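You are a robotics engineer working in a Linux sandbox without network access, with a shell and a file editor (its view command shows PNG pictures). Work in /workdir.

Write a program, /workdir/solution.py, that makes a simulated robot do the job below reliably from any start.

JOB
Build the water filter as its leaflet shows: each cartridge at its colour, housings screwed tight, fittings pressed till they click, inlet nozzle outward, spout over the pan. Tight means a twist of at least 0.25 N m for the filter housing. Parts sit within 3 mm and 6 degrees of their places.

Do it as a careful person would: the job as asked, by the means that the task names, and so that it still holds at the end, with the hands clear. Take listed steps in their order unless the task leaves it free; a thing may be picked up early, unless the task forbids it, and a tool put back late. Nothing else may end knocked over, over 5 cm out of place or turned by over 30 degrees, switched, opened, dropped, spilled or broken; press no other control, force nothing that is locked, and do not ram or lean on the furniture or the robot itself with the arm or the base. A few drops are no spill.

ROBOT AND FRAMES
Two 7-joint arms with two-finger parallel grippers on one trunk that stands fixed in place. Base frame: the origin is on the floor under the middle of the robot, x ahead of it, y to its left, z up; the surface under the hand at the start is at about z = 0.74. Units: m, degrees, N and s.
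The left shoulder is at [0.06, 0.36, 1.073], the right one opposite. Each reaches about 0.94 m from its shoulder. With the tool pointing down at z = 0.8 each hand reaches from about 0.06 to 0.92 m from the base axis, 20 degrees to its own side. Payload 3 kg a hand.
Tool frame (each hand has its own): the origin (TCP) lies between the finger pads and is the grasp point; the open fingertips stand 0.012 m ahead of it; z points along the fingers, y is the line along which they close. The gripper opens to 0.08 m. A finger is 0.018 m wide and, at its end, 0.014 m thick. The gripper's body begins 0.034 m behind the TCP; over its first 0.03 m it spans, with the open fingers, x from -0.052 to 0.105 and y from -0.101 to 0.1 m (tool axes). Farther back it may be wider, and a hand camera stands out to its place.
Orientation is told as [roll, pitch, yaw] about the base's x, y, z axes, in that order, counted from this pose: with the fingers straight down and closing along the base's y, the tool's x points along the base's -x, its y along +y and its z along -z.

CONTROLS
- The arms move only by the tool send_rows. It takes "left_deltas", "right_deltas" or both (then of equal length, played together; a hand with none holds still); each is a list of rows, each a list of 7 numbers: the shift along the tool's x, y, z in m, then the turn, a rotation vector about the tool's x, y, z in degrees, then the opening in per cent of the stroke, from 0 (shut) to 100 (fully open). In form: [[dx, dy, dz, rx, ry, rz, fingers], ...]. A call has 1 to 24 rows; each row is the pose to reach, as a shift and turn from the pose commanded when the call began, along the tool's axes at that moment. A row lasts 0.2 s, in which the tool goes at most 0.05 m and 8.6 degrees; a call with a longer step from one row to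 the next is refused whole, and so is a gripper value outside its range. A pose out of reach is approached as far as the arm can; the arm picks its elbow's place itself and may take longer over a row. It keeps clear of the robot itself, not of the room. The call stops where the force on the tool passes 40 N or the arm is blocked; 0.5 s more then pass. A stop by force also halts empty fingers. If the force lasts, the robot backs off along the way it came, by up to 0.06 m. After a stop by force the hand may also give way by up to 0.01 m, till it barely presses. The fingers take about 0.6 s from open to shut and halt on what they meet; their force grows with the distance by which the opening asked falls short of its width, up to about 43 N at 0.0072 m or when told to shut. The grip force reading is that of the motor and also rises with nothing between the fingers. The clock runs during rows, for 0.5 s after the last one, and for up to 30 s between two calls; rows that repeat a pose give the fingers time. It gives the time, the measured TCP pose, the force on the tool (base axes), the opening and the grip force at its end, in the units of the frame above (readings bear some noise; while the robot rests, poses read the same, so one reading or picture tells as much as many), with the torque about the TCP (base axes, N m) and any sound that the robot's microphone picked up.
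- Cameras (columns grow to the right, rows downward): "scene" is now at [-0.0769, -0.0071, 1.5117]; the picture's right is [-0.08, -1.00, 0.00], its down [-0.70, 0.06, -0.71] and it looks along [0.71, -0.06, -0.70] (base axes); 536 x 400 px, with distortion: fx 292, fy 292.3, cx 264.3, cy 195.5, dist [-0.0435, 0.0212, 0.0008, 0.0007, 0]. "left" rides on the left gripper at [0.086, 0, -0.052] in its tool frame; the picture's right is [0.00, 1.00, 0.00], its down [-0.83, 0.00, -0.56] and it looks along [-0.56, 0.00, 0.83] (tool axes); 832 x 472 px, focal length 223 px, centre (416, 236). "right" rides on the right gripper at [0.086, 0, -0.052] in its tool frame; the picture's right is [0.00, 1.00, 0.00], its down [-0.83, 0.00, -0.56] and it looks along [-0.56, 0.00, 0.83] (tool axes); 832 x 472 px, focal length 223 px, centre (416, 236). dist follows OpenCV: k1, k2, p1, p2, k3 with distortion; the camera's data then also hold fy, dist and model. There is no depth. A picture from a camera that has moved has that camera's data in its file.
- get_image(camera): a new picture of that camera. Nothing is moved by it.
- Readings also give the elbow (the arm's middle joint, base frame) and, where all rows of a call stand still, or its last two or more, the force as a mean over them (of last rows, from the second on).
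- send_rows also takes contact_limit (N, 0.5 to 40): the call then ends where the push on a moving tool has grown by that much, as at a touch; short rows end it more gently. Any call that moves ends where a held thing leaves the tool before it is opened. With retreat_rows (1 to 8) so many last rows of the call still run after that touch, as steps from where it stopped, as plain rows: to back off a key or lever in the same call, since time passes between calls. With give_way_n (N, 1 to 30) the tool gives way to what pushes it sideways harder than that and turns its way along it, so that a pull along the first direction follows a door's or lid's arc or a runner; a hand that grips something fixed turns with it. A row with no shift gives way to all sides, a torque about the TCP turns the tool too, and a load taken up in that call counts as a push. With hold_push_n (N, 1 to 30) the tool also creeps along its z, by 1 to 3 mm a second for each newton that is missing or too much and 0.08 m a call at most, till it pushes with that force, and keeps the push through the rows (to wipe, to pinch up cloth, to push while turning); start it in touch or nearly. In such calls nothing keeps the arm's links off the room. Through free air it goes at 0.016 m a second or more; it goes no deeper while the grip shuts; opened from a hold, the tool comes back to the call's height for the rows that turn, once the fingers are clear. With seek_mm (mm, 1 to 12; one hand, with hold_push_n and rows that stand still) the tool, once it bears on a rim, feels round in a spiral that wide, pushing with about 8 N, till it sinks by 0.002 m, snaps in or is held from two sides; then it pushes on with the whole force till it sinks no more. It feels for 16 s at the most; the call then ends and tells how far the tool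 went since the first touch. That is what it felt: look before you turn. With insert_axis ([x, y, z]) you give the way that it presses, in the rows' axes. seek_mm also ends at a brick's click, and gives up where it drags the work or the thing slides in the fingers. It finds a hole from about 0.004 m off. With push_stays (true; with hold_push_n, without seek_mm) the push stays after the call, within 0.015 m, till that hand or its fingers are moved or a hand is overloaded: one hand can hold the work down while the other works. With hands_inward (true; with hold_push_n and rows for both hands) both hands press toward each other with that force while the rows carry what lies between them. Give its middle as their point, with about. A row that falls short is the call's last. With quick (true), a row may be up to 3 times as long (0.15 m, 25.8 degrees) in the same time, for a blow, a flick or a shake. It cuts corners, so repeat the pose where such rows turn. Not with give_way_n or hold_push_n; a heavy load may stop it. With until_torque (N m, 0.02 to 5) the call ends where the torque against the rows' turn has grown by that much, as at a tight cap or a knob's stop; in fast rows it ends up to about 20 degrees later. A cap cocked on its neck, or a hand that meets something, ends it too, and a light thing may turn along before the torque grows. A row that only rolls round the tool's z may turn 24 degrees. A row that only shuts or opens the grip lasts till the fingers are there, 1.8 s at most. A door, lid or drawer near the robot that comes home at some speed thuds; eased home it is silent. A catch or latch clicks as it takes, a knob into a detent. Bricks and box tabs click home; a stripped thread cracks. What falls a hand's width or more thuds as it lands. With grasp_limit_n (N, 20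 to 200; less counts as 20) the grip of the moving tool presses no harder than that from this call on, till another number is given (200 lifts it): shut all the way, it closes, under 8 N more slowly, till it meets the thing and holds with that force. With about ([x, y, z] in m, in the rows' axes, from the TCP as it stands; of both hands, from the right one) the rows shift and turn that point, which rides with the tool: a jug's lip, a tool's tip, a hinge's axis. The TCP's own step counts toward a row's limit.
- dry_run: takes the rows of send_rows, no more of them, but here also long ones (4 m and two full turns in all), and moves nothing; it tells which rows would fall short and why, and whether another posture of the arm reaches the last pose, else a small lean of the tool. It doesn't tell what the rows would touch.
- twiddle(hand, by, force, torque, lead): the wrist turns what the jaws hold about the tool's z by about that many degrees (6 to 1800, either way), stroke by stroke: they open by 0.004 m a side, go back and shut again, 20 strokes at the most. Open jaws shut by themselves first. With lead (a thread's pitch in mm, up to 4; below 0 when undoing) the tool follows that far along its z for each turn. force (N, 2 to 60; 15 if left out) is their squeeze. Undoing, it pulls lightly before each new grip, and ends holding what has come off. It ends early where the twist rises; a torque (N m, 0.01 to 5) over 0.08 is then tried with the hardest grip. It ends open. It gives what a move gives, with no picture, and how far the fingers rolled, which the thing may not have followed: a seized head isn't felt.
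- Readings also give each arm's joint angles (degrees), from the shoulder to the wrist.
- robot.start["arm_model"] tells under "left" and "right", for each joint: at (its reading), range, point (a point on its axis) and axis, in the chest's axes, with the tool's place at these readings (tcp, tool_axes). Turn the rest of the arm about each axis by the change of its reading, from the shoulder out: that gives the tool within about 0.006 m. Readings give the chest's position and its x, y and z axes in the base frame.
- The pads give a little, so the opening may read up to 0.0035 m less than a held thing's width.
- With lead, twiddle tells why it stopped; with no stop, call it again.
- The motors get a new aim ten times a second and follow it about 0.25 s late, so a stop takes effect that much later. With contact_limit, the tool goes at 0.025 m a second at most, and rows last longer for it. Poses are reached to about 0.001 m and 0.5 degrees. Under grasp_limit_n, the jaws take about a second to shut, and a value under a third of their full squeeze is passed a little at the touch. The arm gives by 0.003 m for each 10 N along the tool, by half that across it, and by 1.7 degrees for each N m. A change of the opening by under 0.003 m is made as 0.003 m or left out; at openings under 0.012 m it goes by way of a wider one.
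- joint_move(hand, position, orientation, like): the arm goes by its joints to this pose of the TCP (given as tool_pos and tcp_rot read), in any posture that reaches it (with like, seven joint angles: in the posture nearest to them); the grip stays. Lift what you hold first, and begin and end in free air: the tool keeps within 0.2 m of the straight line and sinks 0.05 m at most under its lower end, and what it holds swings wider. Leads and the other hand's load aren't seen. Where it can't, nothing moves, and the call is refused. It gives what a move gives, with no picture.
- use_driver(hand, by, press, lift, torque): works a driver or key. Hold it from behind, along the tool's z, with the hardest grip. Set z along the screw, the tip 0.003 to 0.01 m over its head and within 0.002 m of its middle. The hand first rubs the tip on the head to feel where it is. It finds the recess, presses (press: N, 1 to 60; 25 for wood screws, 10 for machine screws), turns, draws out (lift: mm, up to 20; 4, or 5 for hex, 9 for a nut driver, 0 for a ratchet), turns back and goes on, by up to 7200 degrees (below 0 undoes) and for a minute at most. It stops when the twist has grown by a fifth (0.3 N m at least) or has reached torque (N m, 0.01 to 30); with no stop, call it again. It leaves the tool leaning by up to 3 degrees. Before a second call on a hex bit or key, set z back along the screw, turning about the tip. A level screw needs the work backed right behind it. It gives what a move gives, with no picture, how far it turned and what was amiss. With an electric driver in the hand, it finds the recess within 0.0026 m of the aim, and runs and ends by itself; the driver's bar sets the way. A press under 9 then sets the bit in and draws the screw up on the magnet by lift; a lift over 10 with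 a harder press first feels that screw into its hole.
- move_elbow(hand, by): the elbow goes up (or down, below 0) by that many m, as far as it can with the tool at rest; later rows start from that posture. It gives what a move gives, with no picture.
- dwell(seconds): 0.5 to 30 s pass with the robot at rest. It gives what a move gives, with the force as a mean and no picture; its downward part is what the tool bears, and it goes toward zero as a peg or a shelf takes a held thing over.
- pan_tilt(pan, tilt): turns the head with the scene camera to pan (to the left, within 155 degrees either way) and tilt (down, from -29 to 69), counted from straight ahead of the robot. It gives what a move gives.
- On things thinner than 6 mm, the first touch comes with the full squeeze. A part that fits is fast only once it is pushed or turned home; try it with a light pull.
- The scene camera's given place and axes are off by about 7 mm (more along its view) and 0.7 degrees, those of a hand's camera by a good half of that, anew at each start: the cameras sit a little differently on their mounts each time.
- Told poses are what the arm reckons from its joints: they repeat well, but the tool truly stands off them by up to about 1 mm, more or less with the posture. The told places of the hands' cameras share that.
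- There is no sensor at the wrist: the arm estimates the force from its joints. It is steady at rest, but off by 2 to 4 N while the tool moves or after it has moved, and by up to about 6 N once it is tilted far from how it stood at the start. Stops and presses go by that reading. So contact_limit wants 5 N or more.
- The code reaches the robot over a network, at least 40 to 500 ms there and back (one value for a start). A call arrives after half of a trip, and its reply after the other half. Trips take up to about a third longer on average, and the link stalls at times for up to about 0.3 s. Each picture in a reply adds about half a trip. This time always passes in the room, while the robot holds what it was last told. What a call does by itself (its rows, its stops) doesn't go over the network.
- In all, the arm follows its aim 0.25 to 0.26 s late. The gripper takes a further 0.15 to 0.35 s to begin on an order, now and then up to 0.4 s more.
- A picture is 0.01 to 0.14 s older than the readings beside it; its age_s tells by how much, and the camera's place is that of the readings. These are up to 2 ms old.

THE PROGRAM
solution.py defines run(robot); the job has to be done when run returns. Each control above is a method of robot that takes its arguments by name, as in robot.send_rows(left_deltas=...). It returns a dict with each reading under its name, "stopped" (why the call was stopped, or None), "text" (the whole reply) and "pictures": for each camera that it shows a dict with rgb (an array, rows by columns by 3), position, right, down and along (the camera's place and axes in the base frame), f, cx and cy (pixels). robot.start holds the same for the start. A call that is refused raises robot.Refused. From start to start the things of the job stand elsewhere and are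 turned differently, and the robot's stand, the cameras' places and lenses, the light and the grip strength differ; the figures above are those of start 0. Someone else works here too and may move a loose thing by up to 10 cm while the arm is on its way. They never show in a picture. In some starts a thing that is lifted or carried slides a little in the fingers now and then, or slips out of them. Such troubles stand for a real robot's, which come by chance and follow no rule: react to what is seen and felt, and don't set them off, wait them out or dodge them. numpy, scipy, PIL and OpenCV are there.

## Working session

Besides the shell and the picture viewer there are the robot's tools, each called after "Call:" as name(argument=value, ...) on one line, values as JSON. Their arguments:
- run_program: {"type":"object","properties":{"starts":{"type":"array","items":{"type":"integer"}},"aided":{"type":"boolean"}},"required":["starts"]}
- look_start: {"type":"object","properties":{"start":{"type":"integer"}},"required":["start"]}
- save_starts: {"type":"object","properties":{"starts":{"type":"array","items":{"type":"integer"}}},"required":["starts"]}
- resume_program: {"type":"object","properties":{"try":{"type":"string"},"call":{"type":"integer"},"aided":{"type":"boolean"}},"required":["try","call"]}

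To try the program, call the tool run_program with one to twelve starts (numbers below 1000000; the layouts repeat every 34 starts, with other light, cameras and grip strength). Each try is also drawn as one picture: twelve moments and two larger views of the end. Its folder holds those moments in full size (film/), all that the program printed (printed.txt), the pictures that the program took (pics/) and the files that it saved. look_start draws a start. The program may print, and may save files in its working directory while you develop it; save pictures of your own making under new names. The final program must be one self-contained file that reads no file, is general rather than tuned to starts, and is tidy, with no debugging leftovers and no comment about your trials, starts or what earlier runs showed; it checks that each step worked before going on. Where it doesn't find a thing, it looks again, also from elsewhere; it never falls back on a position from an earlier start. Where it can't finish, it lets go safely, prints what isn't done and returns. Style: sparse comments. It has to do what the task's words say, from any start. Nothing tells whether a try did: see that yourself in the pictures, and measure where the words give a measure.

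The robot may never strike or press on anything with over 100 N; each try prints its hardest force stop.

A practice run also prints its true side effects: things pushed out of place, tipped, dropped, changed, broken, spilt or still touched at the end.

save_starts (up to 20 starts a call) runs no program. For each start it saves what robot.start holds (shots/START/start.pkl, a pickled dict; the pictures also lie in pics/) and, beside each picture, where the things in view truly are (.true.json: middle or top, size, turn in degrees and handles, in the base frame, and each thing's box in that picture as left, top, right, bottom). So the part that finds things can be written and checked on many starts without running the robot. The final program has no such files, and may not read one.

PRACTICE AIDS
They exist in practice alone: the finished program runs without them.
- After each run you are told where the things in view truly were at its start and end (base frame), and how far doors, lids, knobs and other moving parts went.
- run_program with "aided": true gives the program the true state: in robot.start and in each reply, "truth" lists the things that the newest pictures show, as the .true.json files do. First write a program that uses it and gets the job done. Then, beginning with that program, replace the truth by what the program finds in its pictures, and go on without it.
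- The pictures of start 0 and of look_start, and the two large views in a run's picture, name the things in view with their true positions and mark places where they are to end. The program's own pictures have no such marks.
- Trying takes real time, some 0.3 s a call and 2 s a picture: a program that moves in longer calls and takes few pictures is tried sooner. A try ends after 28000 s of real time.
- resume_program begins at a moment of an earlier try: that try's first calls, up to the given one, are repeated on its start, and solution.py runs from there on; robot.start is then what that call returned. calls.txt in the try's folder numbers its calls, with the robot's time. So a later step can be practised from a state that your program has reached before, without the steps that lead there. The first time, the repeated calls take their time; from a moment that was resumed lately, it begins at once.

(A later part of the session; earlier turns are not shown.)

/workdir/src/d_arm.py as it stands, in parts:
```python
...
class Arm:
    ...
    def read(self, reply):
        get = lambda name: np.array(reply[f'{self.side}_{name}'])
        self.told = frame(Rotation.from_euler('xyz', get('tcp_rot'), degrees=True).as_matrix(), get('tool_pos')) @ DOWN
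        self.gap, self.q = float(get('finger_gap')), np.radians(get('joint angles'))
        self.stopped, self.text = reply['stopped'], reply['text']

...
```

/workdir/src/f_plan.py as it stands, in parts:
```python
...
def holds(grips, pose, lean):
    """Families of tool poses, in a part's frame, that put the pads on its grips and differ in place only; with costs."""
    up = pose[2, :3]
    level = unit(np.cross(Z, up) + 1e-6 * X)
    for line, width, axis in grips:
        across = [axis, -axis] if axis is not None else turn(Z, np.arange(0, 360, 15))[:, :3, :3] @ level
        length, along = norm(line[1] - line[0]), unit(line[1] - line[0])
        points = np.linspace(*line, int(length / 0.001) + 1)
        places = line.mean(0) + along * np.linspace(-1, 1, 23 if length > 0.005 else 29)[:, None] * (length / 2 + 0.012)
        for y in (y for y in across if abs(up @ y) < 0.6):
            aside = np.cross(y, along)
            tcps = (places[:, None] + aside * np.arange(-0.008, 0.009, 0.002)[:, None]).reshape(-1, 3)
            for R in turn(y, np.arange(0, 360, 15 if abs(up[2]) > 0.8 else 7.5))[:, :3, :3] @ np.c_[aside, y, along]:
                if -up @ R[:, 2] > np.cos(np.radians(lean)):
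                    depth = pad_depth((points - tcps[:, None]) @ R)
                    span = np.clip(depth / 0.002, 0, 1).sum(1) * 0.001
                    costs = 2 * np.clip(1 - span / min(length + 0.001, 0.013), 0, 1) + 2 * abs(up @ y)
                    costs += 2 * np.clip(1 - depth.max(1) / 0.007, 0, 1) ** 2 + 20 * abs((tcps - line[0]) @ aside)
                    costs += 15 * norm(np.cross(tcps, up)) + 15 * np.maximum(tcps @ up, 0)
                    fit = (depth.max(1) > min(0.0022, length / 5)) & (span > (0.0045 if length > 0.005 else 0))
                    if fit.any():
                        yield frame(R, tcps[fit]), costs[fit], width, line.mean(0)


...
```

```bash
cd /workdir; cat src/g_eyes.py src/h_hands.py src/i_job.py
```

```text
# Looking about with both arms. A survey pose is the tool's place in mm, its yaw and its pitch.

SURVEY = {'left': [(-44, 51, 935, 0, 9), (23, 126, 969, -60, 0), (50, 301, 958, 0, 14), (128, 294, 939, -170, 34), (128, 81, 909, 180, 34)],
          'right': [(-64, -52, 935, 0, 9), (-17, -147, 970, 60, 0), (-58, -281, 923, 0, 19), (118, -325, 950, 170, 34), (148, -122, 960, 180, 35)]}
OUTSKIRTS = {'left': [(0, 470, 930, 0, 25), (-200, 400, 930, 30, 30), (-210, 200, 920, 0, 30), (-150, 30, 920, -60, 30)],
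             'right': [(-170, -480, 930, 0, 25), (-200, -330, 930, -30, 30), (-210, -170, 920, 0, 30), (-150, -30, 920, 60, 30)]}


class Lookout:
    """Keeps track of the bench. One arm works at a time while the other is parked."""

    def __init__(self, robot):
        self.arms, self.bench = [Arm(robot, side) for side in ('left', 'right')], Bench()
        self.arm = self.arms[1]

    def obstacles(self, *without):
        return self.bench.known(*without) + [solid for arm in self.arms if arm is not self.arm for solid in arm.solids()]

    def park(self):
        rests = self.arm.anchor @ shift(np.array([0.3, 0.36 * self.arm.sign, 1.15]) + np.outer((0, 0.05, 0.1), X)) @ DOWN
        self.arm.rise(self.obstacles())
        self.arm.reach(rests, np.arange(3), self.obstacles() + self.bench.unsure())

    def use(self, arm):
        if arm is not self.arm:
            self.park()
            self.arm = arm
        return arm

    def handy(self, point):
        return min(self.arms, key=lambda arm: max(0.76, norm(apply(arm.anchor, arm.pivots[0]) - point)) + 0.01 * (arm is not self.arm))

    def tour(self, arm, stops):
        views = []
        self.use(arm).rise(self.obstacles())
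        arm.grip(0.08)
        for *at, yaw, pitch in stops[arm.side]:
            obstacles = self.obstacles() + self.bench.unsure()
            tools = lifted(shift(np.array(at) / 1e3) @ turn(Z, yaw) @ turn(Y, pitch) @ DOWN, np.arange(4) * 0.025)
            try:
                arm.reach(tools, np.where(arm.clearance(tools, obstacles) > 0.012, np.arange(4), np.inf), obstacles)
                views.append(arm.look())
            except Trouble:
                arm.rise(self.obstacles())
        return views

    def begin(self, robot):
        """Find the base, calibrate both cameras on it and take stock."""
        base, match = find_base([View(arm, robot.start['pictures'][arm.side]) for arm in self.arms])
        for back in (0.1, -0.05) if match < 0.6 else ():
            for arm in self.arms:
                arm.slide(shift(0.55 - back, 0.22 * arm.sign, 1.1) @ DOWN)
            base, match = max(find_base([arm.look() for arm in self.arms]), (base, match), key=lambda found: found[1])
        if match < 0.4:
            raise Trouble("the filter's base isn't to be seen")
        for arm in self.arms:
            arm.anchor = inverse(base)
        views = []
        for arm in self.arms:
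            for _ in range(3):
                own = self.tour(arm, SURVEY)
                if len(own) > 2 and calibrate(arm, own) > 0.5:
                    break
            views += own
        self.bench.take_stock(views)
        if self.bench.missing():
            self.bench.take_stock(views + [view for arm in self.arms[::-1] for view in self.tour(arm, OUTSKIRTS)])

    def observe(self, centre, size, count, views=(), *without):
        """Views of a place from several sides, beginning with the given ones."""
        arm, views = self.use(self.handy(centre)), list(views)
        obstacles = self.obstacles() + self.bench.unsure()
        while len(views) < count:
            eyes = [place(view.pose) for view in views]
            arm.reach(*viewpoints(arm, centre, size, self.bench.known(*without), obstacles, eyes), obstacles)
            views.append(arm.look())
        return views

    def register(self, views, point):
        """Set the working arm's anchor afresh by the sockets and labels. If the base has slid, the other arm's follows."""
        cover = self.bench.known()[len(FIXED):] + SLAB + MOUNTS
        if self.arm.load:
            cover += moved(self.arm.pose, self.arm.load.solids())
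        pairs = [(Window(view, cover, np.array([0, 0, 0.79]), 0.18), SOCKETS + LABELS) for view in views if view.arm is self.arm]
        pairs = [pair for pair in pairs if not pair[0].empty]
        if pairs:
            cameras = inverse(np.array([window.pose for window, _ in pairs]))
            slid = lambda x: shift(x[:3]) @ about(point, spin(Z * x[3]))
            x, edges = align(pairs, lambda x: cameras @ slid(x), (0.002, 0.002, 1e-6, 0.01), (5, 4, 3, 2, 1.5, 1.5))
            if edges.sum() > 40 and edges.mean() > 0.35:
                for arm in self.arms if norm(x[:2]) > 0.002 else [self.arm]:
                    arm.anchor = inverse(slid(x)) @ arm.anchor

    def locate(self, part, views, resting):
        """Fit a part afresh near where it should be; it goes missing if it isn't there."""
        search = Search(part.kind, views, self.bench.known(part), place(part.pose), 0.02)
        size = min(0.005, part.kind.radius / 4)
        starts = nudge(part.pose, RANDOM.normal(0, 1, (400, 6)) * np.repeat([size, size / part.kind.radius], 3))
        found = search.best(starts, [part.pose])
        if not found or found.quality < 0.4:
            part.lose()
            raise Trouble(f"the {part.kind.name} isn't where it was")
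        part.pose = part.kind.nearest((search.rested(found) if resting else found).pose, part.pose)

    def check(self, part, resting=False):
        """See where a part has come to be: from where the hand is, and from another side."""
        views = self.observe(place(part.pose), part.kind.radius, 2, [self.arm.look()], part)
        if not resting:
            self.register(views, place(part.pose))
        self.locate(part, views, resting)

    def audit(self, view):
        """Make sure that the tall parts are still where they were."""
        gone = []
        for part in (p for p in self.bench.loose() if p.kind in LARGE):
            search = Search(part.kind, [view], self.bench.known(part), place(part.pose), 0.01)
            found = search.refine(part.pose, reaches=(3, 2, 1.5)) if search.windows else None
            if found and found.seen > 0.6 and found.edges < 0.25 and found.fill < 0.05:
                gone.append(part)
        for part in gone:
            part.lose()
        if gone:
            raise Trouble('things have been moved')

    def inspect(self):
        """Fit the held part in the fingers, where it may have slid or turned."""
        arm, part, view = self.arm, self.arm.load, self.arm.look()
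        prior, spread = arm.pose @ part.pose, (0.001, 0.0004, 0.001, 0.025, 0.06, 0.04)
        search = Search(part.kind, [view], self.bench.known(), place(prior), 0.03, loose=False)
        steps = RANDOM.normal(0, 1, (800, 6)) * (0.005, 0.0003, 0.005, 0.03, 0.25, 0.08)
        trials = arm.pose @ shift(steps[:, :3]) @ spin(steps[:, 3:]) @ part.pose
        if search.windows:
            starts = [*lifted(prior, -0.005 * np.arange(4)), *trials[np.argsort(-search.merit(trials))[:3]]]
            found = [search.refine(start, spread, arm.pose) for start in starts]
            doubts = [0.06 * (k > 0) + 8 * norm(place(f.pose) - place(prior)) for k, f in enumerate(found)]
            best = found[np.argmax(np.array(search.scores(found)) - doubts)]
            if best.quality > 0.3:
                part.pose = inverse(arm.pose) @ best.pose
                return view
        raise Trouble(f"the {part.kind.name} isn't to be seen in the fingers")

    def search(self, part):
        """Look for a missing part: round where it was, then over the whole bench, then closely from place to place."""
        kind, wanted = part.kind, len(self.bench.missing(part.kind))
        places = [] if part.last is None else [place(part.last)[:2]]
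        places += [None, *itertools.product((0.16, 0.02), (-0.32, -0.16, 0, 0.16, 0.32))]
        for at in places:
            if at is None:
                views = [view for arm in self.arms for stops in (SURVEY, OUTSKIRTS) for view in self.tour(arm, stops)]
                self.bench.take_stock(views)
            else:
                views = self.observe(np.array([min(at[0], 0.17), at[1], 0.77]), 0.08, 3)
                for least in (0.58, 0.47):
                    self.bench.sweep(kind, views, [(middle - 0.17, middle + 0.17) for middle in at], 3, least)
            if len(self.bench.missing(kind)) < wanted:
                return


# Taking parts, setting them down and fastening them.

PROBES = np.array([(0, 0), (1.2, 0), (-1.2, 0), (0, 1.1), (0, -1.1), (2.3, 0), (-2.3, 0), (1.3, 1.3), (-1.3, -1.3), (1.3, -1.3), (-1.3, 1.3)]) / 1e3
PUSHES = (20, 27, 34)


class Worker(Lookout):
    def take(self, plan):
        part, arm = plan.part, self.use(plan.arm)
        before, obstacles = part.pose, self.obstacles()
        hover = lifted(before @ plan.tool, 0.04)
        arm.rise(obstacles)
        arm.grip(plan.gap)
        if not arm.fly(hover, plan.posture, obstacles, 0.93):
            part.failed.append(before @ plan.tool)
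            raise Trouble('there is no free way')
        views = [arm.look()]
        self.audit(views[0])
        arm.glide(hover, obstacles)
        views.append(arm.look())
        self.locate(part, views, True)
        if np.any(np.array(mismatch(part.kind, before, part.pose)) > (0.008, 14)):
            self.locate(part, self.observe(place(part.pose), part.kind.radius, 4, views, part), True)
            raise Trouble(f'the {part.kind.name} lies otherwise than it seemed')
        grasp = frame((spin(Z * rotvec(part.pose @ inverse(before))[2]) @ hover)[:3, :3], place(part.pose @ plan.tool))
        self.close_on(plan, grasp)
        arm.glide(lifted(arm.pose, 0.04), self.obstacles())
        self.inspect()

    def close_on(self, plan, grasp):
        part, arm, obstacles = plan.part, plan.arm, self.obstacles()
        grasps = lifted(grasp, np.arange(5) * 0.0005)
        room = hand_clearance(grasps, plan.gap, obstacles, 0.0003)
        if room.max() < -0.0007:
            raise Trouble('there is no room for the fingers')
        grasp = grasps[(room - 0.2 * np.arange(5) * 0.0005).argmax()]
        part.failed.append(grasp)
        arm.glide(lifted(grasp, 0.04), obstacles)
        arm.glide(lifted(grasp, 0.004), obstacles)
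        if part.kind is RING:
            arm.lower(grasp, 5)
        else:
            arm.slide(grasp, 0.001, contact_limit=7)
        if abs(arm.pose[2, 3] - grasp[2, 3]) > 0.0028:
            raise Trouble('the fingers have met something')
        arm.grip(0)
        if not -0.0038 < arm.gap - plan.width < 0.002:
            arm.grip(plan.gap)
            raise Trouble(f'the fingers have missed the {part.kind.name}')
        # The pads centre and square what they hold, but leave it as it lay within their plane.
        ideal = inverse(plan.closed)
        held = ideal @ plan.tool @ inverse(arm.pose) @ part.pose
        arm.hold(part, nudge(ideal, np.r_[place(held) - place(ideal), rotvec(held @ inverse(ideal))] * (1, 0, 1, 0, 1, 0)))
        part.failed.pop()
        part.fast, part.pushes = False, 0

    def carry(self, targets, extra, height):
        """Bring the held part to that height above the best of the targets; that target."""
        arm, obstacles = self.arm, self.obstacles()
        tools = targets @ inverse(arm.load.pose)
        room = way_in(tools, np.full(len(tools), min(0.08, arm.gap + 0.006)), obstacles)
        costs = extra + comfort(tools[:, 2, 2]) + room_cost(room + 0.001)
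        return targets[arm.reach(tools, costs, obstacles, height)]

    def release(self):
        """Open as wide as there is room for, and draw back the clearest way."""
        arm, part = self.arm, self.arm.let_go()
        gaps = np.minimum(0.08, arm.gap + np.array([0.026, 0.018, 0.012, 0.008, 0.0045]))
        free = hand_clearance(np.array([arm.pose] * len(gaps)), gaps, self.obstacles(part)) > 0.001
        arm.grip(gaps[free.argmax() if free.any() and part.kind is not RING else -1])
        back = -arm.pose[:3, 2]
        legs = [shift(np.outer(np.linspace(0.004, 0.045, 10), way)) @ arm.pose for way in (Z, unit(Z + back), back)]
        arm.glide(max(legs, key=lambda leg: arm.clearance(leg, self.obstacles(), 0.003).sum())[-1], self.obstacles())
        return part

    def set_down(self, targets, extra):
        tool = self.carry(targets, extra, 0.012) @ inverse(self.arm.load.pose)
        self.arm.lower(tool, 5)
        self.check(self.release(), True)

    def enter(self, seat, target, forces):
        """Feel for the way into the seat, round where it is seen to be; the tool's pose for the part at home there."""
        arm, height = self.arm, seat.entry
        for look in sorted({seat.entry, min(seat.entry, 0.03)}, reverse=True):
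            if not arm.slide(lifted(target @ inverse(arm.load.pose), look + 0.006), 0.005, contact_limit=6):
                raise Trouble(f'the {seat.kind.name} has met something above its seat')
            self.register([self.inspect()], place(target))
            height = look
        across = unit(np.cross(arm.pose[:3, 1], Z))
        for a, b in PROBES:
            tool = shift(a * across + b * np.cross(Z, across)) @ target @ inverse(arm.load.pose)
            arm.slide(lifted(tool, height + 0.003), 0.004)
            for force in forces:
                height = arm.lower(tool, force)
                if height < seat.inside:
                    return tool
            arm.slide(lifted(arm.pose, 0.003), 0.004)
        raise Trouble(f"the {seat.kind.name} doesn't go in")

    def insert(self, seat):
        arm, part, clicks = self.arm, self.arm.load, self.arm.clicks
        target = lifted(self.carry(seat.targets(), 0, seat.entry - seat.hold + 0.008), -seat.hold)
        straight = seat.snaps and arm.pose[2, 2] < -0.9 and part.kind is not LINK
        tool = self.enter(seat, target, (6, 12, 20) if straight else (6, 10) if seat.snaps else (5,))
        for force in PUSHES if straight else ():
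            if arm.clicks == clicks:
                arm.lower(tool, force)
        self.release()
        part.fast = seat.snaps and arm.clicks > clicks
        if part.kind is RING:
            part.pose = lifted(seat.pose, 0.003)
        self.check(part)

    def come_over(self, part, point, yaws, gap):
        """Bring the tool straight above a point of a seated part; its pose at that point."""
        arm = self.use(self.handy(point))
        arm.rise(self.obstacles(), point[2] + 0.04)
        arm.grip(gap)
        tools = shift(point) @ turn(Z, yaws) @ DOWN
        costs = room_cost(way_in(tools, np.full(len(tools), gap), self.obstacles(part)) + 0.001)
        return tools[arm.reach(tools, costs, self.obstacles(), 0.035)]

    def press(self, seat, part):
        """Press a part home with the fingertips: a link on both caps, a ring on both sides of its boss."""
        yaws = np.arange(0, 360, 180 if part.kind is LINK else 30)
        tool = self.come_over(part, place(seat.pose) + Z * (part.kind.middle + 0.012), yaws, {LINK: 0.022, RING: 0.046}.get(part.kind, 0))
        arm, clicks = self.arm, self.arm.clicks
        self.register([arm.look()], place(seat.pose))
        arm.glide(lifted(tool, part.pose[2, 3] - seat.pose[2, 3] + 0.005), self.obstacles())
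        for force in PUSHES if seat.snaps else (10,):
            if arm.clicks == clicks:
                height = arm.lower(tool, force)
        part.pose, part.fast, part.pushes = lifted(seat.pose, height), arm.clicks > clicks, part.pushes + 1
        arm.slide(lifted(tool, 0.04))
        self.check(part)

    def screw(self, seat, part):
        """Turn a housing by its cap till the twist rises."""
        cap = place(part.pose) + Z * (HOUSING.middle - 0.007)
        tool = self.come_over(part, np.r_[(cap + place(seat.pose))[:2] / 2, cap[2]], np.arange(0, 360, 15), 0.072)
        arm, part.pushes = self.arm, part.pushes + 1
        if not arm.slide(tool, 0.003, contact_limit=8):
            raise Trouble('the fingers have met the housing')
        arm.call('twiddle', hand=arm.side, by=1200, force=20, torque=0.45, lead=3)
        part.fast = 'twist at the wrist rose' in arm.text
        part.pose = lifted(part.pose, max(arm.pose[2, 3] - tool[2, 3], seat.pose[2, 3] - part.pose[2, 3]))
        arm.grip(0.072)
        arm.glide(lifted(arm.pose, 0.035), self.obstacles())
        self.check(part)


# The leaflet's steps, and the way through them.


class Seat:
    """Where a part belongs. Counted from there in mm, it comes in from entry, is in below inside, and is let go of at hold."""

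    def __init__(self, kind, at, z, entry, inside, snaps=False, hold=0):
        self.kind, self.pose, self.snaps = kind, kind.standing(*at, z), snaps
        self.entry, self.inside, self.hold = entry / 1e3, inside / 1e3, hold / 1e3

    def targets(self):
        return self.kind.alike(lifted(self.pose, self.hold))

    def has(self, part):
        """Whether the part is in this seat, though maybe not home."""
        offset = place(part.pose) - place(self.pose)
        return norm(offset[:2]) < 0.003 + self.kind.radius / 6 and offset[2] < min(self.entry, 0.02) and \
            mismatch(self.kind, self.pose, part.pose)[1] < (5 if self.kind is ELBOW and not part.fast else 20)

    def is_home(self, part, slack):
        off, askew = mismatch(self.kind, self.pose, part.pose)
        return off < 0.0025 * slack and askew < max(2.8, np.degrees(0.0016 / self.kind.radius)) * slack


STEPS = [[Seat(LINK, (-50, 92), 782.3, 11, 5, True), Seat(LINK, (-50, 26), 782.3, 11, 5, True), Seat(SIEVE, (-50, 150), 779.5, 16, 5)],
         [Seat(STOPPER, (-50, -24), 782.3, 11, 6, True), Seat(VALVE, (-50, -66), 781.5, 12, 7, True), Seat(ELBOW, (-50, 150), 780, 27, 8, True)],
         [Seat(COLLAR, (45, -135), 779.5, 20, 5), Seat(KNOB, (-50, -66), 803, 13.5, 7, True), Seat(PAN, (-40, -135), 779.7, 7, 2.2)],
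         [*[Seat(RING, at, 779.5, 30, 30, hold=28) for at in BOSSES], Seat(GRID, (-40, -135), 782, 17.5, 4)],
         [Seat(kind, at, 791.3, 19.5, 6) for kind, at in zip(CARTRIDGES, BOSSES)],
         [Seat(HOUSING, at, 783.5, 106, 12, hold=7.5) for at in BOSSES],
         [Seat(SPOUT, (45, -135), 789.7, 10, 5.5, True)]]
STAGES = 'direct', 'stand', 'fetch'
PAN_FRAME = np.array([-0.04, -0.135, 0.78])
SPOTS = np.array([PAN_FRAME, *itertools.product((-0.16, -0.23), np.arange(-0.36, 0.5, 0.06), [TABLE])])


class Job(Worker):
    def __init__(self, robot):
        super().__init__(robot)
        self.done = {}

    def resting(self, part, poses, toward):
        """Free places on a level top for a part turned like these poses, with costs. Large parts keep to the sides."""
        kind, others = part.kind, self.bench.known(part)[len(FIXED):]
        turned = (turn(Z, np.arange(0, 360, 30))[:, None] @ frame(poses[:, :3, :3])).reshape(-1, 4, 4)
        turned = lifted(turned, 0.0003 - apply(turned, kind.cloud.points)[..., 2].min(1))
        upright = (abs(turned[:, 2, 2]) > 0.9).all()
        costs = 2 * norm(SPOTS - place(self.where(part))) + 3 * norm(SPOTS - toward)
        costs += 3 * (kind in LARGE) * (abs(SPOTS[:, 1]) < 0.28)
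        costs[0] = costs.min() if upright and kind.radius < 0.036 else np.inf
        costs[distance(others + BOARD[:1], SPOTS + Z * 0.02) < min(kind.radius, 0.055) + 0.005] = np.inf
        costs += 30 * np.maximum(kind.radius + 0.04 - distance(others + ROOM[1:], SPOTS), 0)
        best = np.argsort(costs)[:3]
        targets = (shift(SPOTS[best])[:, None] @ turned).reshape(-1, 4, 4)
        costs = np.repeat(costs[best] - costs.min(), len(turned)) + 0.7 * (1 + targets[:, 0, 2]) * (not upright)
        free = kind.cloud.clearance(targets, others + BOARD[:1] + ROOM[1:]) > 0.012
        targets, costs = targets[free], costs[free]
        if upright:
            return targets, costs
        return np.vstack([lifted(targets, drop) for drop in (0, 0.004, 0.009)]), np.concatenate([costs, costs + 1, costs + 2.5])

    def where(self, part):
        return self.arm.pose @ part.pose if part.held else part.pose

    def direct(self, part, seat, obstacles):
        """A plan that takes the part to its seat in one go."""
        plan = abs(part.pose[2, 2]) > 0.9 and Planner(part, obstacles, self.arms, 22).best(seat.targets(), 0, 3)
        return plan or Planner(part, obstacles, self.arms).best(seat.targets(), 0)

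    def stand(self, part, seat, obstacles):
        """A plan that stands the part up where there is room to take it from above."""
        if part.kind is not SPOUT:
            goals = self.resting(part, np.array([SAME, turn(X, 180)][:1 + part.kind.ends]), place(seat.pose))
            plan = abs(part.pose[2, 2]) > 0.9 and Planner(part, obstacles, self.arms, 22).best(*goals)
            return plan or Planner(part, obstacles, self.arms).best(*goals)

    def fetch(self, part, seat, obstacles):
        """A plan that lays the part on its side on the front of the table."""
        kind, lying = part.kind, abs(part.pose[2, 2]) < 0.7
        sides = (kind.flat, -kind.flat) if kind.turns else circle(1, 1, 8)
        goals = self.resting(part, kind.levelled(part.pose)[None] if lying else np.array([swing(side, Z) for side in sides]), place(seat.pose))
        plan = Planner(part, obstacles, self.arms, 55 if lying else 92).best(*goals)
        if lying and kind not in LARGE and not (plan and plan.cost < 4.5):
            return Planner(part, obstacles, self.arms, 55, rough=True).best(*goals) or plan
        return plan

    def best_move(self, parts, seat, stages, *without):
        """A good plan of the earliest stage that has one, or else the cheapest. No part goes through a stage twice running."""
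        plans = []
        for k, stage in enumerate(stages):
            for part in (p for p in parts if p.stage != stage):
                plan = getattr(self, stage)(part, seat, self.bench.known(part, *without))
                if plan:
                    plan.cost, plan.stage = plan.cost + 4 * k, stage
                    plans.append(plan)
            if any(plan.cost < 4 * k + 8 for plan in plans):
                break
        return min(plans, key=lambda plan: plan.cost, default=None)

    def aside(self, part, seat):
        return self.best_move([part], seat, STAGES[1:] if part.kind in LARGE or abs(part.pose[2, 2]) > 0.7 else STAGES[2:])

    def make_room(self, parts, seat, stages, depth=0):
        """A plan that moves aside something that keeps the hand from these parts, or from the seat."""
        points = np.array([place(p.pose) + Z * 0.04 for p in parts] + [place(seat.pose)])
        near = sorted(self.bench.loose(*parts), key=lambda other: distance(other.solids(), points).min())[:6]
        guilty = next((other for other in near if self.best_move(parts, seat, stages, other)), None)
        plan = guilty and (self.aside(guilty, seat) or not depth and self.make_room([guilty], seat, STAGES[1:], 1))
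        return plan or next(filter(None, (self.aside(other, seat) for other in near[:4] if not other.stage)), None)

    def move(self, parts, seat):
        """Take one of the parts a stage nearer to the seat."""
        strays = [p for p in self.bench.loose(*parts) if seat.kind.cloud.clearance(seat.pose, p.solids())[0] < 0.002]
        if strays:
            plan = self.aside(strays[0], seat) or self.make_room(strays, seat, STAGES[1:])
        else:
            plan = self.best_move(parts, seat, STAGES) or self.make_room(parts, seat, STAGES)
        if not plan:
            for part in parts:
                part.lose()
            raise Trouble(f"the {seat.kind.name} can't be got at")
        self.take(plan)
        if plan.stage == 'direct':
            plan.part.stage = None
            self.insert(seat)
        else:
            plan.part.stage = plan.stage
            self.set_down(*plan.goals)

    def advance(self, seat, slack):
        """Do the next thing toward filling a seat; the part, once it is seen to be home."""
        for part in self.bench.missing():
            if part.kind in LARGE and part.last is not None and part.pose is None:
                self.search(part)
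                part.last = None
        parts = [p for p in self.bench.loose() if p.kind is seat.kind]
        if not parts:
            return self.search(self.bench.missing(seat.kind)[0])
        part = next((p for p in parts if seat.has(p)), None)
        fastens = seat.snaps or seat.kind is HOUSING
        if part and (part.fast or not fastens) and (seat.snaps or seat.is_home(part, slack)):
            return part
        if part and seat.kind is HOUSING and part.pushes < 3:
            self.screw(seat, part)
        elif part and (seat.snaps or seat.kind is RING) and seat.kind is not SPOUT and part.pushes < 2:
            self.press(seat, part)
        else:
            self.move([part] if part else parts, seat)

    def recover(self):
        """Put down what is held, on a free place or else right below, and go up."""
        arm = self.arm
        for remedy in range(3):
            try:
                if arm.load and remedy == 0:
                    pose = arm.load.kind.levelled(self.where(arm.load))
                    self.set_down(*self.resting(arm.load, pose[None], place(pose)))
                elif arm.load:
                    arm.slide(lifted(arm.pose, TABLE - arm.pose[2, 3]), 0.004, contact_limit=5)
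                    self.release().lose()
                return arm.rise(self.obstacles())
            except Trouble:
                continue

    def fill(self, seat):
        for attempt in range(16):
            try:
                part = self.advance(seat, 1 + max(attempt - 3, 0) / 12)
                if part:
                    part.fitted, self.done[seat] = True, part
                    part.pose = seat.pose if seat.snaps and seat.kind.turns != 1 else part.pose
                    return
            except Trouble:
                self.recover()

    def build(self):
        for step in STEPS:
            for seat in step * 2:
                if seat not in self.done:
                    self.fill(seat)
            if not all(seat in self.done for seat in step):
                return


def run(robot):
    job = Job(robot)
    try:
        job.begin(robot)
        job.build()
        job.park()
    except Trouble as trouble:
        print('Stopped:', trouble)
        job.recover()
    left = [seat.kind.name for step in STEPS for seat in step if seat not in job.done]
    if left:
        print('Not fitted:', ', '.join(left))
```

```bash
cd /workdir; cat dev/hooks.py dev/dry.py dev/b.sh dev/lg.sh; cut -c1-130 /tmp/dry/log1.txt | head -70
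```

```text
# ---- development hooks (not part of the solution) ----
import pickle, time as _time, traceback as _tb, io as _io, os as _os
LOG = open('log.txt', 'w')
_S = dict(calls=0, t='0', views=0, t0=_time.time(), note='', ck=0)
KINDS = {k.name: k for k in LARGE + SMALL}
SEATS = [s for step in STEPS for s in step]
def log(*a):
    LOG.write(' '.join(str(x) for x in a) + '\n'); LOG.flush()
def mm(T): return '(%.1f %.1f %.1f)' % tuple(place(T) * 1e3)
def tilt(T): return '%.0f' % angle(T[:3, 2], Z)
def clock(): return f"[c{_S['calls']} t{_S['t']} r{_time.time() - _S['t0']:.0f} u{_time.process_time():.0f}]"
class _Robot:
    def __init__(s, robot): s.r, s.start, s.Refused = robot, robot.start, robot.Refused
    def __getattr__(s, name):
        def f(**k):
            out = getattr(s.r, name)(**k); _S['calls'] += 1; _S['t'] = out.get('time_s', _S['t']); _S['reply'] = out; return out
        return f
def wrap(cls, name):
    def deco(f):
        old = getattr(cls, name); setattr(cls, name, lambda *a, **k: f(old, *a, **k))
    return deco
@wrap(Arm, 'call')
def _(old, self, control, aim=None, **k):
    try:
        return old(self, control, aim, **k)
    finally:
        keep = [l for l in self.text.split('\n') if l.strip() and not (l.startswith(('left_', 'right_', 'chest', 'head', 'time_s')) or 'joints allow' in l or 'stops so far' in l)]
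        keep = [l.replace('the force on the tool changed by as much as was asked', 'touch').split('; the commanded pose')[0] for l in keep]
        o = {a: b for a, b in k.items() if not a.endswith('deltas') and a not in ('hand', 'position', 'orientation', 'like', 'seconds')}
        e = f" dq={np.abs(np.degrees(self.q) - k['like']).max():.0f}" if control == 'joint_move' else ''
        log(f"    c{_S['calls']} {_S['t']} {self.side[0]} {control[:5]} {o or ''} p={mm(self.pose)} F={np.round(_S['reply'].get(self.side + '_contact_force', 0)).tolist()} gap={self.gap * 1e3:.1f}{e} {'! ' + str(keep) if keep else ''}")
@wrap(Arm, 'look')
def _(old, arm):
    v = old(arm); _S['views'] += 1; v.n = _S['views']
    d = dict(png=cv2.imencode('.png', v.rgb)[1], lens=v.lens, tool=v.tool, gap=v.gap, anchor=arm.anchor, mount=arm.mount, balance=arm.balance, side=arm.side,
             parts=[(p.kind.name, p.pose, p.held) for p in _S['job'].bench.parts], truth=_S['reply'].get('truth'), call=_S['calls'])
    pickle.dump(d, open(f'v{v.n:03d}.pkl', 'wb')); return v
@wrap(Arm, 'lower')
def _(old, arm, goal, force):
    h = old(arm, goal, force); log(f'   lower {force} N -> {h * 1e3:.1f} clicks {arm.clicks} xy {((place(arm.pose) - place(goal))[:2] * 1e3).round(1)}'); return h
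@wrap(Search, 'best')
def _(old, s, starts, given=()):
    f = _S['found'] = old(s, starts, given); return f
@wrap(Search, 'refine')
def _(old, s, *a, **k):
    f = old(s, *a, **k); _S.setdefault('refined', []).append((s.kind, f)); del _S['refined'][:-12]; return f
def sight(f): return f'q {f.quality:.2f} e {f.edges:.2f} f {f.fill:.2f} s {f.seen:.1f} lead {f.lead:.2f}' if f else 'none'
@wrap(Lookout, 'locate')
def _(old, job, part, views, resting):
    b = part.pose
    try: old(job, part, views, resting)
    finally:
        log(f"  LOCATE v{[v.n for v in views]} {part.kind.name} {mm(b)} -> {mm(part.pose) + ' tilt ' + tilt(part.pose) + ' turn %.1f' % mismatch(part.kind, b, part.pose)[1] if part.pose is not None else 'LOST'} {sight(_S['found'])}")
@wrap(Lookout, 'inspect')
def _(old, job):
    part = job.arm.load; b = part.pose; _S['refined'] = []
    try: return old(job)
    finally:
        if part.held:
            T = job.arm.pose @ part.pose; fs = [f for _, f in _S['refined']]; k = int(np.argmin([abs(f.pose - T).max() for f in fs])) if fs else 0
            log(f"  INHAND v{_S['views']} {mm(b)} d {((place(part.pose) - place(b)) * 1e3).round(1)} r {np.degrees(rotvec(part.pose @ inverse(b))).round(1)} #{k} {sight(fs[k]) if fs else ''}")
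@wrap(Lookout, 'audit')
def _(old, job, view):
    _S['refined'] = []
    try: old(job, view)
    finally: log(f'   audit v{view.n}', *[f'{k.name[:4]} {f.edges:.2f}/{f.fill:.2f}/{f.seen:.1f}' for k, f in _S['refined']])
_align = align
def align(*a):
    x, e = _align(*a); _S['align'] = (x, e); return x, e
@wrap(Lookout, 'register')
def _(old, job, views, point):
    old(job, views, point); x, e = _S['align']; log(f'   register {(x[[0, 1, 3]] * 1e3).round(1)} n {len(e)} e {e.mean() if len(e) else 0:.2f}')
_calibrate = calibrate
def calibrate(arm, views):
    e = _calibrate(arm, views); log('CALIBRATE', arm.side, len(views), round(e, 2), mm(inverse(arm.anchor))); return e
@wrap(Bench, 'sweep')
def _(old, bench, kind, views, *a):
    was = bench.missing(kind); old(bench, kind, views, *a)
    for p in was:
        if p.pose is not None: log(f"  FOUND {kind.name} {mm(p.pose)} tilt {tilt(p.pose)} az {np.degrees(np.arctan2(p.pose[1, 2], p.pose[0, 2])):.0f} least {a[-1]} last {sight(_S['found'])}")
def show(pl): return f'{pl.cost:.1f} {pl.arm.side[0]} w{pl.width * 1e3:.0f}+{(pl.gap - pl.width) * 1e3:.0f} lean {angle((pl.part.pose @ pl.tool)[:3, 2], -Z):.0f}' if pl else 'none'
for _n in ('direct', 'stand', 'fetch'):
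    @wrap(Job, _n)
    def _(old, job, part, seat, obs, n=_n):
        t = _time.time(); pl = old(job, part, seat, obs); log(f"  plan {n} {part.kind.name} {mm(part.pose)} tilt {tilt(part.pose)} {'w/o' if len(obs) < len(job.bench.known(part)) else ''} {show(pl)} {_time.time() - t:.1f}s"); return pl
for _n in ('take', 'insert', 'set_down', 'press', 'screw', 'search', 'recover', 'make_room'):
    @wrap(Job, _n)
    def _(old, job, *a, n=_n):
        what = f'{a[0].stage} {a[0].part.kind.name} {show(a[0])} tcp {mm(a[0].tool)}' if n == 'take' else a[0].kind.name if a and hasattr(a[0], 'kind') else ''
        log(f' {n.upper()} {what} {clock()}')
        try: return old(job, *a)
        except Trouble as e:
            if n == 'recover' or n == 'set_down': log(' trouble in', n, e)
            raise
@wrap(Worker, 'carry')
def _(old, job, *a):
    T = old(job, *a); log(f'  carried to {mm(T)} tilt {tilt(T)} lean {angle(job.arm.pose[:3, 2], -Z):.0f} {clock()}'); return T
def _state(job):
    parts = job.bench.parts; plain = lambda o: {k: v for k, v in vars(o).items() if k not in ('robot', 'kind', 'load')}
    return dict(arms=[plain(a) for a in job.arms], arm=job.arms.index(job.arm), parts=[plain(p) for p in parts], views=_S['views'], calls=_S['calls'],
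                done={SEATS.index(s): parts.index(p) for s, p in job.done.items()}, start=_S['start'])
def restore(job, d):
    parts = job.bench.parts
    for a, s in zip(job.arms, d['arms']): vars(a).update(s)
    for p, s in zip(parts, d['parts']): vars(p).update(s)
    job.arm = job.arms[d['arm']]; job.done.update({SEATS[k]: parts[v] for k, v in d['done'].items()})
    _S['views'], _S['calls'] = d['views'], d['calls']
@wrap(Job, 'advance')
def _(old, job, seat, slack):
    if not job.arm.load: pickle.dump(_state(job), open(f"ck{_S['calls']:04d}.pkl", 'wb'))
    log(f'== {seat.kind.name} {mm(seat.pose)} {clock()}')
    if _S['calls'] > LIMIT or _time.time() - _S['t0'] > REAL or SEATS.index(seat) >= STOP: raise KeyboardInterrupt
    try:
        part = old(job, seat, slack)
    except Trouble as e:
        log(' TROUBLE', e); _S['troubles'] = _S.get('troubles', 0) + 1
        if _S['troubles'] > TROUBLES: raise KeyboardInterrupt
        raise
    if part: log(f'DONE {seat.kind.name} off {((place(part.pose) - place(seat.pose)) * 1e3).round(1)} turn {mismatch(seat.kind, seat.pose, part.pose)[1]:.1f} {clock()}')
    return part
@wrap(Lookout, 'begin')
def _(old, job, robot):
    _S['job'] = job
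    restore(job, _S['resume']) if RESUME else old(job, robot)
    log('MISSING', [p.kind.name for p in job.bench.missing()], clock())
RESUME, LIMIT, REAL, STOP, TROUBLES = None, 4000, 5000, 99, 12
_run = run
def run(robot):
    r = _S['robot'] = _Robot(robot)
    if RESUME:
        _S['resume'] = pickle.load(open(RESUME, 'rb')); r.start = _S['resume']['start']
    _S['start'] = {**r.start, 'pictures': {k: {a: b for a, b in v.items() if a != 'rgb'} for k, v in r.start['pictures'].items()}}
    try: _run(r)
    except KeyboardInterrupt: log('CUT SHORT'); print('cut short')
    except Exception: log(_tb.format_exc()); print('exception')
    log('END', clock())
import sys,os; sys.path.insert(0,'/workdir/dev'); os.makedirs('/tmp/dry',exist_ok=True); os.chdir('/tmp/dry')
import pickle,time
exec(open('/workdir/solution.py').read())
class R: pass
_reach=Planner.reachable
def reachable(self,costs,chosen,targets,goals):
    out=[]
    plans=_reach(self,costs,chosen,targets,goals)
    for pl in plans: pl.target=min([t for t,k in zip(targets,chosen) if np.array_equal(self.tools[k],pl.tool)],key=lambda t:comfort((t@pl.closed)[2,2]))
    return plans
Planner.reachable=reachable
for s in map(int,sys.argv[1:]):
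    LOG=open(f'log{s}.txt','w'); out=[]; t0=time.time()
    r=R(); r.start=pickle.load(open(f'/workdir/shots/{s}/start.pkl','rb')); job=Job(r)
    for a in job.arms: a.anchor=pickle.load(open(f'/workdir/dev/cache/cal{s}{a.side[0].upper()}.pkl','rb'))[1]
    for p,(n,T) in zip(job.bench.parts,pickle.load(open(f'/workdir/dev/cache/inv{s}.pkl','rb'))):
        p.pose=T
        for h in p.kind.homes:
            if norm(place(h)-place(T))<0.01: p.pose=frame((p.kind.levelled(T))[:3,:3],[*place(T)[:2],h[2,3]])
    def take(pl):
        job.plan=pl; out.append(f"{pl.stage[0].upper()}:{pl.part.kind.name.split()[0 if 'cart' in pl.part.kind.name or 'link' in pl.part.kind.name else -1][:5]} {pl.cost:.0f}{pl.arm.side[0]} {angle((pl.part.pose@pl.tool)[:3,2],-Z):.0f}/{angle((pl.target@pl.closed)[:3,2],-Z):.0f}")
        if len(out)>45: raise KeyboardInterrupt
    def insert(seat): job.plan.part.pose=seat.pose; job.plan.part.fast=True
    def set_down(T,e): job.plan.part.pose=job.plan.target
    def stop(*a): out.append('STUCK'); raise KeyboardInterrupt
    job.take,job.insert,job.set_down,job.recover,job.search=take,insert,set_down,stop,stop
    _S['start']=None
    try: job.build()
    except KeyboardInterrupt: pass
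    print(f'#{s} done {len(job.done)} moves {len(out)} {time.time()-t0:.0f}s',', '.join(out),flush=True)
#!/bin/bash
# b.sh 'python settings'  -> solution.py with dev hooks
cd /workdir; cat src/[a-z]_*.py dev/hooks.py > solution.py; echo "$1" >> solution.py; python -c "import ast;ast.parse(open('solution.py').read())"
#!/bin/bash
# lg.sh RUN level(0 top,1 skills,2 fits,3 details,4 calls) [from call] [to call]
awk -v L=${2:-1} -v A=${3:-0} -v B=${4:-99999} '{ if (match($0,/\[c[0-9]+ /)) c=substr($0,RSTART+2,RLENGTH-3)+0; else if (match($0,/^    c[0-9]+ /)) c=substr($0,6,RLENGTH-6)+0; match($0,/^ */); if (c>=A && c<=B && (RLENGTH<=L || (L>=2 && $0 ~ /! / && $0 !~ /touch/))) print }' /workdir/runs/$1/log.txt | cut -c1-${W:-260}
== link tube (-50.0 92.0 797.7) [c0 t0 r0 u0]
  plan direct link tube (175.8 30.0 757.6) tilt 92  3.8 l w51+16 lean 9 0.8s
  plan direct link tube (198.0 -115.9 752.1) tilt 68  3.9 r w51+16 lean 46 0.4s
== link tube (-50.0 92.0 797.7) [c0 t0 r1 u2]
DONE link tube off [0. 0. 0.] turn 0.0 [c0 t0 r1 u2]
== link tube (-50.0 26.0 797.7) [c0 t0 r1 u2]
  plan direct link tube (198.0 -115.9 752.1) tilt 68  none 0.3s
  plan stand link tube (198.0 -115.9 752.1) tilt 68  3.9 r w51+16 lean 46 0.5s
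== link tube (-50.0 26.0 797.7) [c0 t0 r2 u3]
  plan direct link tube (-40.0 -135.0 795.7) tilt 0  0.5 r w10+16 lean 0 1.9s
== link tube (-50.0 26.0 797.7) [c0 t0 r4 u4]
DONE link tube off [0. 0. 0.] turn 0.0 [c0 t0 r4 u4]
== inlet sieve (-50.0 150.0 792.5) [c0 t0 r4 u4]
  plan direct inlet sieve (175.2 -325.3 763.7) tilt 178  2.5 r w11+16 lean 15 3.7s
== inlet sieve (-50.0 150.0 792.5) [c0 t0 r8 u8]
DONE inlet sieve off [0. 0. 0.] turn 0.0 [c0 t0 r8 u8]
== flush stopper (-50.0 -24.0 794.7) [c0 t0 r8 u8]
  plan direct flush stopper (175.9 -39.7 757.5) tilt 90  none 0.7s
  plan stand flush stopper (175.9 -39.7 757.5) tilt 90  none 0.7s
  plan fetch flush stopper (175.9 -39.7 757.5) tilt 90  2.2 r w16+16 lean 15 1.2s
== flush stopper (-50.0 -24.0 794.7) [c0 t0 r10 u10]
  plan direct flush stopper (-160.0 0.0 748.1) tilt 90  4.1 l w16+16 lean 15 1.1s
== flush stopper (-50.0 -24.0 794.7) [c0 t0 r11 u12]
DONE flush stopper off [0. 0. 0.] turn 0.0 [c0 t0 r11 u12]
== tap valve (-50.0 -66.0 797.5) [c0 t0 r11 u12]
  plan direct tap valve (215.1 -205.2 750.0) tilt 93  none 0.2s
  plan stand tap valve (215.1 -205.2 750.0) tilt 93  none 0.2s
  plan fetch tap valve (215.1 -205.2 750.0) tilt 93  none 0.9s
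 MAKE_ROOM  [c0 t0 r13 u13]
  plan direct tap valve (215.1 -205.2 750.0) tilt 93 w/o none 0.1s
  plan stand tap valve (215.1 -205.2 750.0) tilt 93 w/o none 0.2s
  plan fetch tap valve (215.1 -205.2 750.0) tilt 93 w/o 1.5 r w32+16 lean 3 1.9s
  plan stand spout (153.0 -185.6 832.9) tilt 0  none 0.0s
  plan fetch spout (153.0 -185.6 832.9) tilt 0  3.3 r w10+24 lean 60 2.5s
== tap valve (-50.0 -66.0 797.5) [c0 t0 r17 u17]
  plan direct tap valve (215.1 -205.2 750.0) tilt 93  none 0.2s
  plan stand tap valve (215.1 -205.2 750.0) tilt 93  none 0.2s
  plan fetch tap valve (215.1 -205.2 750.0) tilt 93  1.5 r w32+16 lean 3 1.9s
== tap valve (-50.0 -66.0 797.5) [c0 t0 r20 u20]
  plan direct tap valve (-160.0 -60.0 749.0) tilt 90  3.8 l w18+16 lean 22 1.3s
== tap valve (-50.0 -66.0 797.5) [c0 t0 r21 u21]
DONE tap valve off [0. 0. 0.] turn 0.0 [c0 t0 r21 u21]
== inlet elbow (-50.0 150.0 800.0) [c0 t0 r21 u21]
  plan direct inlet elbow (67.1 -282.1 763.5) tilt 90  none 2.1s
  plan stand inlet elbow (67.1 -282.1 763.5) tilt 90  none 3.1s
  plan fetch inlet elbow (67.1 -282.1 763.5) tilt 90  2.1 r w27+16 lean 7 2.2s
== inlet elbow (-50.0 150.0 800.0) [c0 t0 r28 u28]
  plan direct inlet elbow (-160.0 60.0 753.5) tilt 90  3.5 l w44+16 lean 52 2.6s
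== inlet elbow (-50.0 150.0 800.0) [c0 t0 r31 u31]
DONE inlet elbow off [0. 0. 0.] turn 0.0 [c0 t0 r31 u31]
== spout collar (45.0 -135.0 784.0) [c0 t0 r31 u31]
  plan direct spout collar (135.2 -330.0 762.5) tilt 0  none 8.3s
  plan stand spout collar (135.2 -330.0 762.5) tilt 0  none 8.4s
  plan fetch spout collar (135.2 -330.0 762.5) tilt 0  none 4.0s
 MAKE_ROOM  [c0 t0 r51 u51]
  plan direct spout collar (135.2 -330.0 762.5) tilt 0 w/o none 8.4s
  plan stand spout collar (135.2 -330.0 762.5) tilt 0 w/o none 8.1s
  plan fetch spout collar (135.2 -330.0 762.5) tilt 0 w/o none 3.9s
  plan direct spout collar (135.2 -330.0 762.5) tilt 0 w/o none 7.8s
  plan stand spout collar (135.2 -330.0 762.5) tilt 0 w/o none 7.9s
  plan fetch spout collar (135.2 -330.0 762.5) tilt 0 w/o none 3.6s
  plan direct spout collar (135.2 -330.0 762.5) tilt 0 w/o none 7.8s
  plan stand spout collar (135.2 -330.0 762.5) tilt 0 w/o none 8.2s
  plan fetch spout collar (135.2 -330.0 762.5) tilt 0 w/o none 3.7s
  plan direct spout collar (135.2 -330.0 762.5) tilt 0 w/o none 8.6s
  plan stand spout collar (135.2 -330.0 762.5) tilt 0 w/o none 8.9s
  plan fetch spout collar (135.2 -330.0 762.5) tilt 0 w/o none 4.0s
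  plan direct spout collar (135.2 -330.0 762.5) tilt 0 w/o none 8.7s
  plan stand spout collar (135.2 -330.0 762.5) tilt 0 w/o none 9.3s
  plan fetch spout collar (135.2 -330.0 762.5) tilt 0 w/o none 4.2s
```

```bash
cd /workdir; python - <<'E'
import re
p='src/f_plan.py'; s=open(p).read()
s=s.replace("(span > (0.0045 if length > 0.005 else 0))","(span > (min(0.0045, length / 2) if length > 0.005 else 0))")
open(p,'w').write(s)
E
dev/b.sh ''; export OMP_NUM_THREADS=1 OPENBLAS_NUM_THREADS=1; (timeout 280 python dev/dry.py 1 2 3 > /tmp/d1.txt 2>&1 &) ; timeout 280 python dev/dry.py 5 14 10 > /tmp/d2.txt 2>&1; cat /tmp/d1.txt /tmp/d2.txt; grep -A100 'spout collar' /tmp/dry/log1.txt | grep -v DONE| cut -c1-110 | head -60
```

```text
#1 done 18 moves 25 115s D:link 4l 9/82, S:link 8r 46/23, D:link 1r 0/0, D:sieve 3r 15/15, F:stopp 10r 15/15, D:stopp 4l 15/75, F:spout 7r 60/30, F:valve 9r 3/1, D:valve 4l 22/67, F:elbow 10r 7/17, D:elbow 4l 52/38, D:colla 4r 15/15, D:knob 5r 49/60, D:pan 1r 1/0, D:ring 5l 0/0, D:ring 5r 0/0, D:ring 5l 0/0, D:grid 2l 0/0, D:sedim 0l 0/0, D:carbo 1l 1/0, D:miner 1l 1/0, D:housi 3l 28/75, S:housi 9l 17/90, D:housi 1l 0/0, STUCK
Traceback (most recent call last):
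  File "/workdir/dev/dry.py", line 19, in <module>
    if norm(place(h)-place(T))<0.01: p.pose=frame((p.kind.levelled(T))[:3,:3],[*place(T)[:2],h[2,3]])
                     ~~~~~^^^
  File "<string>", line 32, in place
TypeError: 'NoneType' object is not subscriptable
#5 done 20 moves 27 116s F:link 12r 23/38, D:link 4r 8/82, S:housi 2l 21/67, F:link 11l 8/23, S:link 7l 52/38, D:link 0r 0/0, D:sieve 1r 1/0, F:stopp 10l 14/15, D:stopp 4l 7/82, F:valve 11r 30/30, D:valve 4l 22/67, F:elbow 11r 16/22, D:elbow 3l 53/38, D:colla 4r 15/15, D:knob 2r 10/30, D:pan 1r 1/0, D:ring 5l 0/0, D:ring 5r 0/0, D:ring 5l 0/0, D:grid 2r 0/0, D:sedim 0l 0/0, D:carbo 1l 1/0, D:miner 1l 1/0, D:housi 1r 0/0, D:housi 3l 29/60, D:housi 3l 33/60, D:spout 1r 4/4
#14 done 20 moves 27 119s F:link 11r 16/30, D:link 4l 15/75, F:link 15l 25/37, S:link 8r 15/75, D:link 0r 0/0, D:sieve 2r 1/0, F:spout 7r 60/30, F:stopp 12r 30/30, D:stopp 4l 23/67, F:valve 15l 10/30, D:valve 4l 23/67, S:elbow 9r 37/52, D:elbow 1r 0/0, D:colla 4r 15/15, D:knob 1r 2/0, D:pan 2r 9/0, D:ring 5l 0/0, D:ring 5r 0/0, D:ring 5l 0/0, D:grid 2r 0/0, D:sedim 0l 0/0, D:carbo 1l 1/0, D:miner 1l 1/0, D:housi 1l 0/0, D:housi 2l 37/52, D:housi 2l 21/67, D:spout 2r 37/53
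== spout collar (45.0 -135.0 784.0) [c0 t0 r40 u39]
  plan direct spout collar (135.2 -330.0 762.5) tilt 0  4.2 r w33+16 lean 15 5.5s
== spout collar (45.0 -135.0 784.0) [c0 t0 r46 u44]
== tap knob (-50.0 -66.0 811.5) [c0 t0 r46 u44]
  plan direct tap knob (195.8 -393.0 754.4) tilt 16  4.5 r w30+16 lean 49 1.0s
== tap knob (-50.0 -66.0 811.5) [c0 t0 r47 u45]
== drip pan (-40.0 -135.0 788.7) [c0 t0 r47 u45]
  plan direct drip pan (-35.1 -245.4 759.1) tilt 1  1.1 r w60+16 lean 1 1.3s
== drip pan (-40.0 -135.0 788.7) [c0 t0 r48 u46]
== sealing ring (40.0 125.0 781.5) [c0 t0 r48 u46]
  plan direct sealing ring (-45.1 339.3 760.0) tilt 0  5.3 l w7+16 lean 0 4.2s
  plan direct sealing ring (-45.0 249.4 760.0) tilt 0  5.3 l w7+16 lean 0 4.1s
  plan direct sealing ring (50.0 -365.1 760.0) tilt 0  5.4 r w7+16 lean 0 1.6s
== sealing ring (40.0 125.0 781.5) [c0 t0 r58 u54]
== sealing ring (40.0 40.0 781.5) [c0 t0 r58 u54]
  plan direct sealing ring (-45.0 249.4 760.0) tilt 0  5.3 l w7+16 lean 0 3.7s
  plan direct sealing ring (50.0 -365.1 760.0) tilt 0  5.3 r w7+16 lean 0 1.6s
== sealing ring (40.0 40.0 781.5) [c0 t0 r63 u59]
== sealing ring (40.0 -45.0 781.5) [c0 t0 r63 u59]
  plan direct sealing ring (-45.0 249.4 760.0) tilt 0  5.4 l w7+16 lean 0 3.6s
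== sealing ring (40.0 -45.0 781.5) [c0 t0 r67 u63]
== drip grid (-40.0 -135.0 794.2) [c0 t0 r67 u63]
  plan direct drip grid (-196.5 -208.0 752.9) tilt 0  1.6 l w2+16 lean 0 0.8s
== drip grid (-40.0 -135.0 794.2) [c0 t0 r68 u63]
== sediment cartridge (40.0 125.0 838.8) [c0 t0 r68 u63]
  plan direct sediment cartridge (39.4 324.3 797.2) tilt 0  0.5 l w32+16 lean 0 4.3s
== sediment cartridge (40.0 125.0 838.8) [c0 t0 r72 u68]
== carbon cartridge (40.0 40.0 838.8) [c0 t0 r72 u68]
  plan direct carbon cartridge (39.7 228.8 797.5) tilt 1  0.5 l w32+16 lean 1 4.6s
== carbon cartridge (40.0 40.0 838.8) [c0 t0 r77 u72]
== mineral cartridge (40.0 -45.0 838.8) [c0 t0 r77 u72]
  plan direct mineral cartridge (98.6 384.7 797.7) tilt 1  0.6 l w32+16 lean 1 3.0s
== mineral cartridge (40.0 -45.0 838.8) [c0 t0 r80 u75]
== filter housing (40.0 125.0 844.0) [c0 t0 r80 u75]
  plan direct filter housing (223.4 130.5 768.3) tilt 89  none 2.1s
  plan direct filter housing (178.7 273.1 776.4) tilt 98  3.4 l w51+16 lean 28 3.4s
  plan direct filter housing (182.9 354.8 775.3) tilt 97  8.7 l w51+6 lean 21 2.8s
== filter housing (40.0 125.0 844.0) [c0 t0 r88 u83]
== filter housing (40.0 40.0 844.0) [c0 t0 r88 u83]
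  plan direct filter housing (223.4 130.5 768.3) tilt 89  none 2.0s
  plan direct filter housing (182.9 354.8 775.3) tilt 97  14.2 l w51+16 lean 30 3.8s
  plan stand filter housing (223.4 130.5 768.3) tilt 89  none 2.0s
  plan stand filter housing (182.9 354.8 775.3) tilt 97  4.9 l w51+16 lean 17 3.1s
== filter housing (40.0 40.0 844.0) [c0 t0 r99 u94]
  plan direct filter housing (223.4 130.5 768.3) tilt 89  none 2.0s
  plan direct filter housing (-160.0 420.0 800.8) tilt 0  0.9 l w51+16 lean 0 3.8s
== filter housing (40.0 40.0 844.0) [c0 t0 r105 u100]
== filter housing (40.0 -45.0 844.0) [c0 t0 r105 u100]
  plan direct filter housing (223.4 130.5 768.3) tilt 89  none 1.7s
  plan stand filter housing (223.4 130.5 768.3) tilt 89  none 1.6s
  plan fetch filter housing (223.4 130.5 768.3) tilt 89  none 1.5s
 MAKE_ROOM  [c0 t0 r110 u105]
  plan direct filter housing (223.4 130.5 768.3) tilt 89 w/o none 1.8s
  plan stand filter housing (223.4 130.5 768.3) tilt 89 w/o none 1.9s
  plan fetch filter housing (223.4 130.5 768.3) tilt 89 w/o none 1.3s
 TROUBLE the filter housing can't be got at
```

```bash
cd /workdir
dev/b.sh 'STOP=6; TROUBLES=5'
```

```text
(no output)
```

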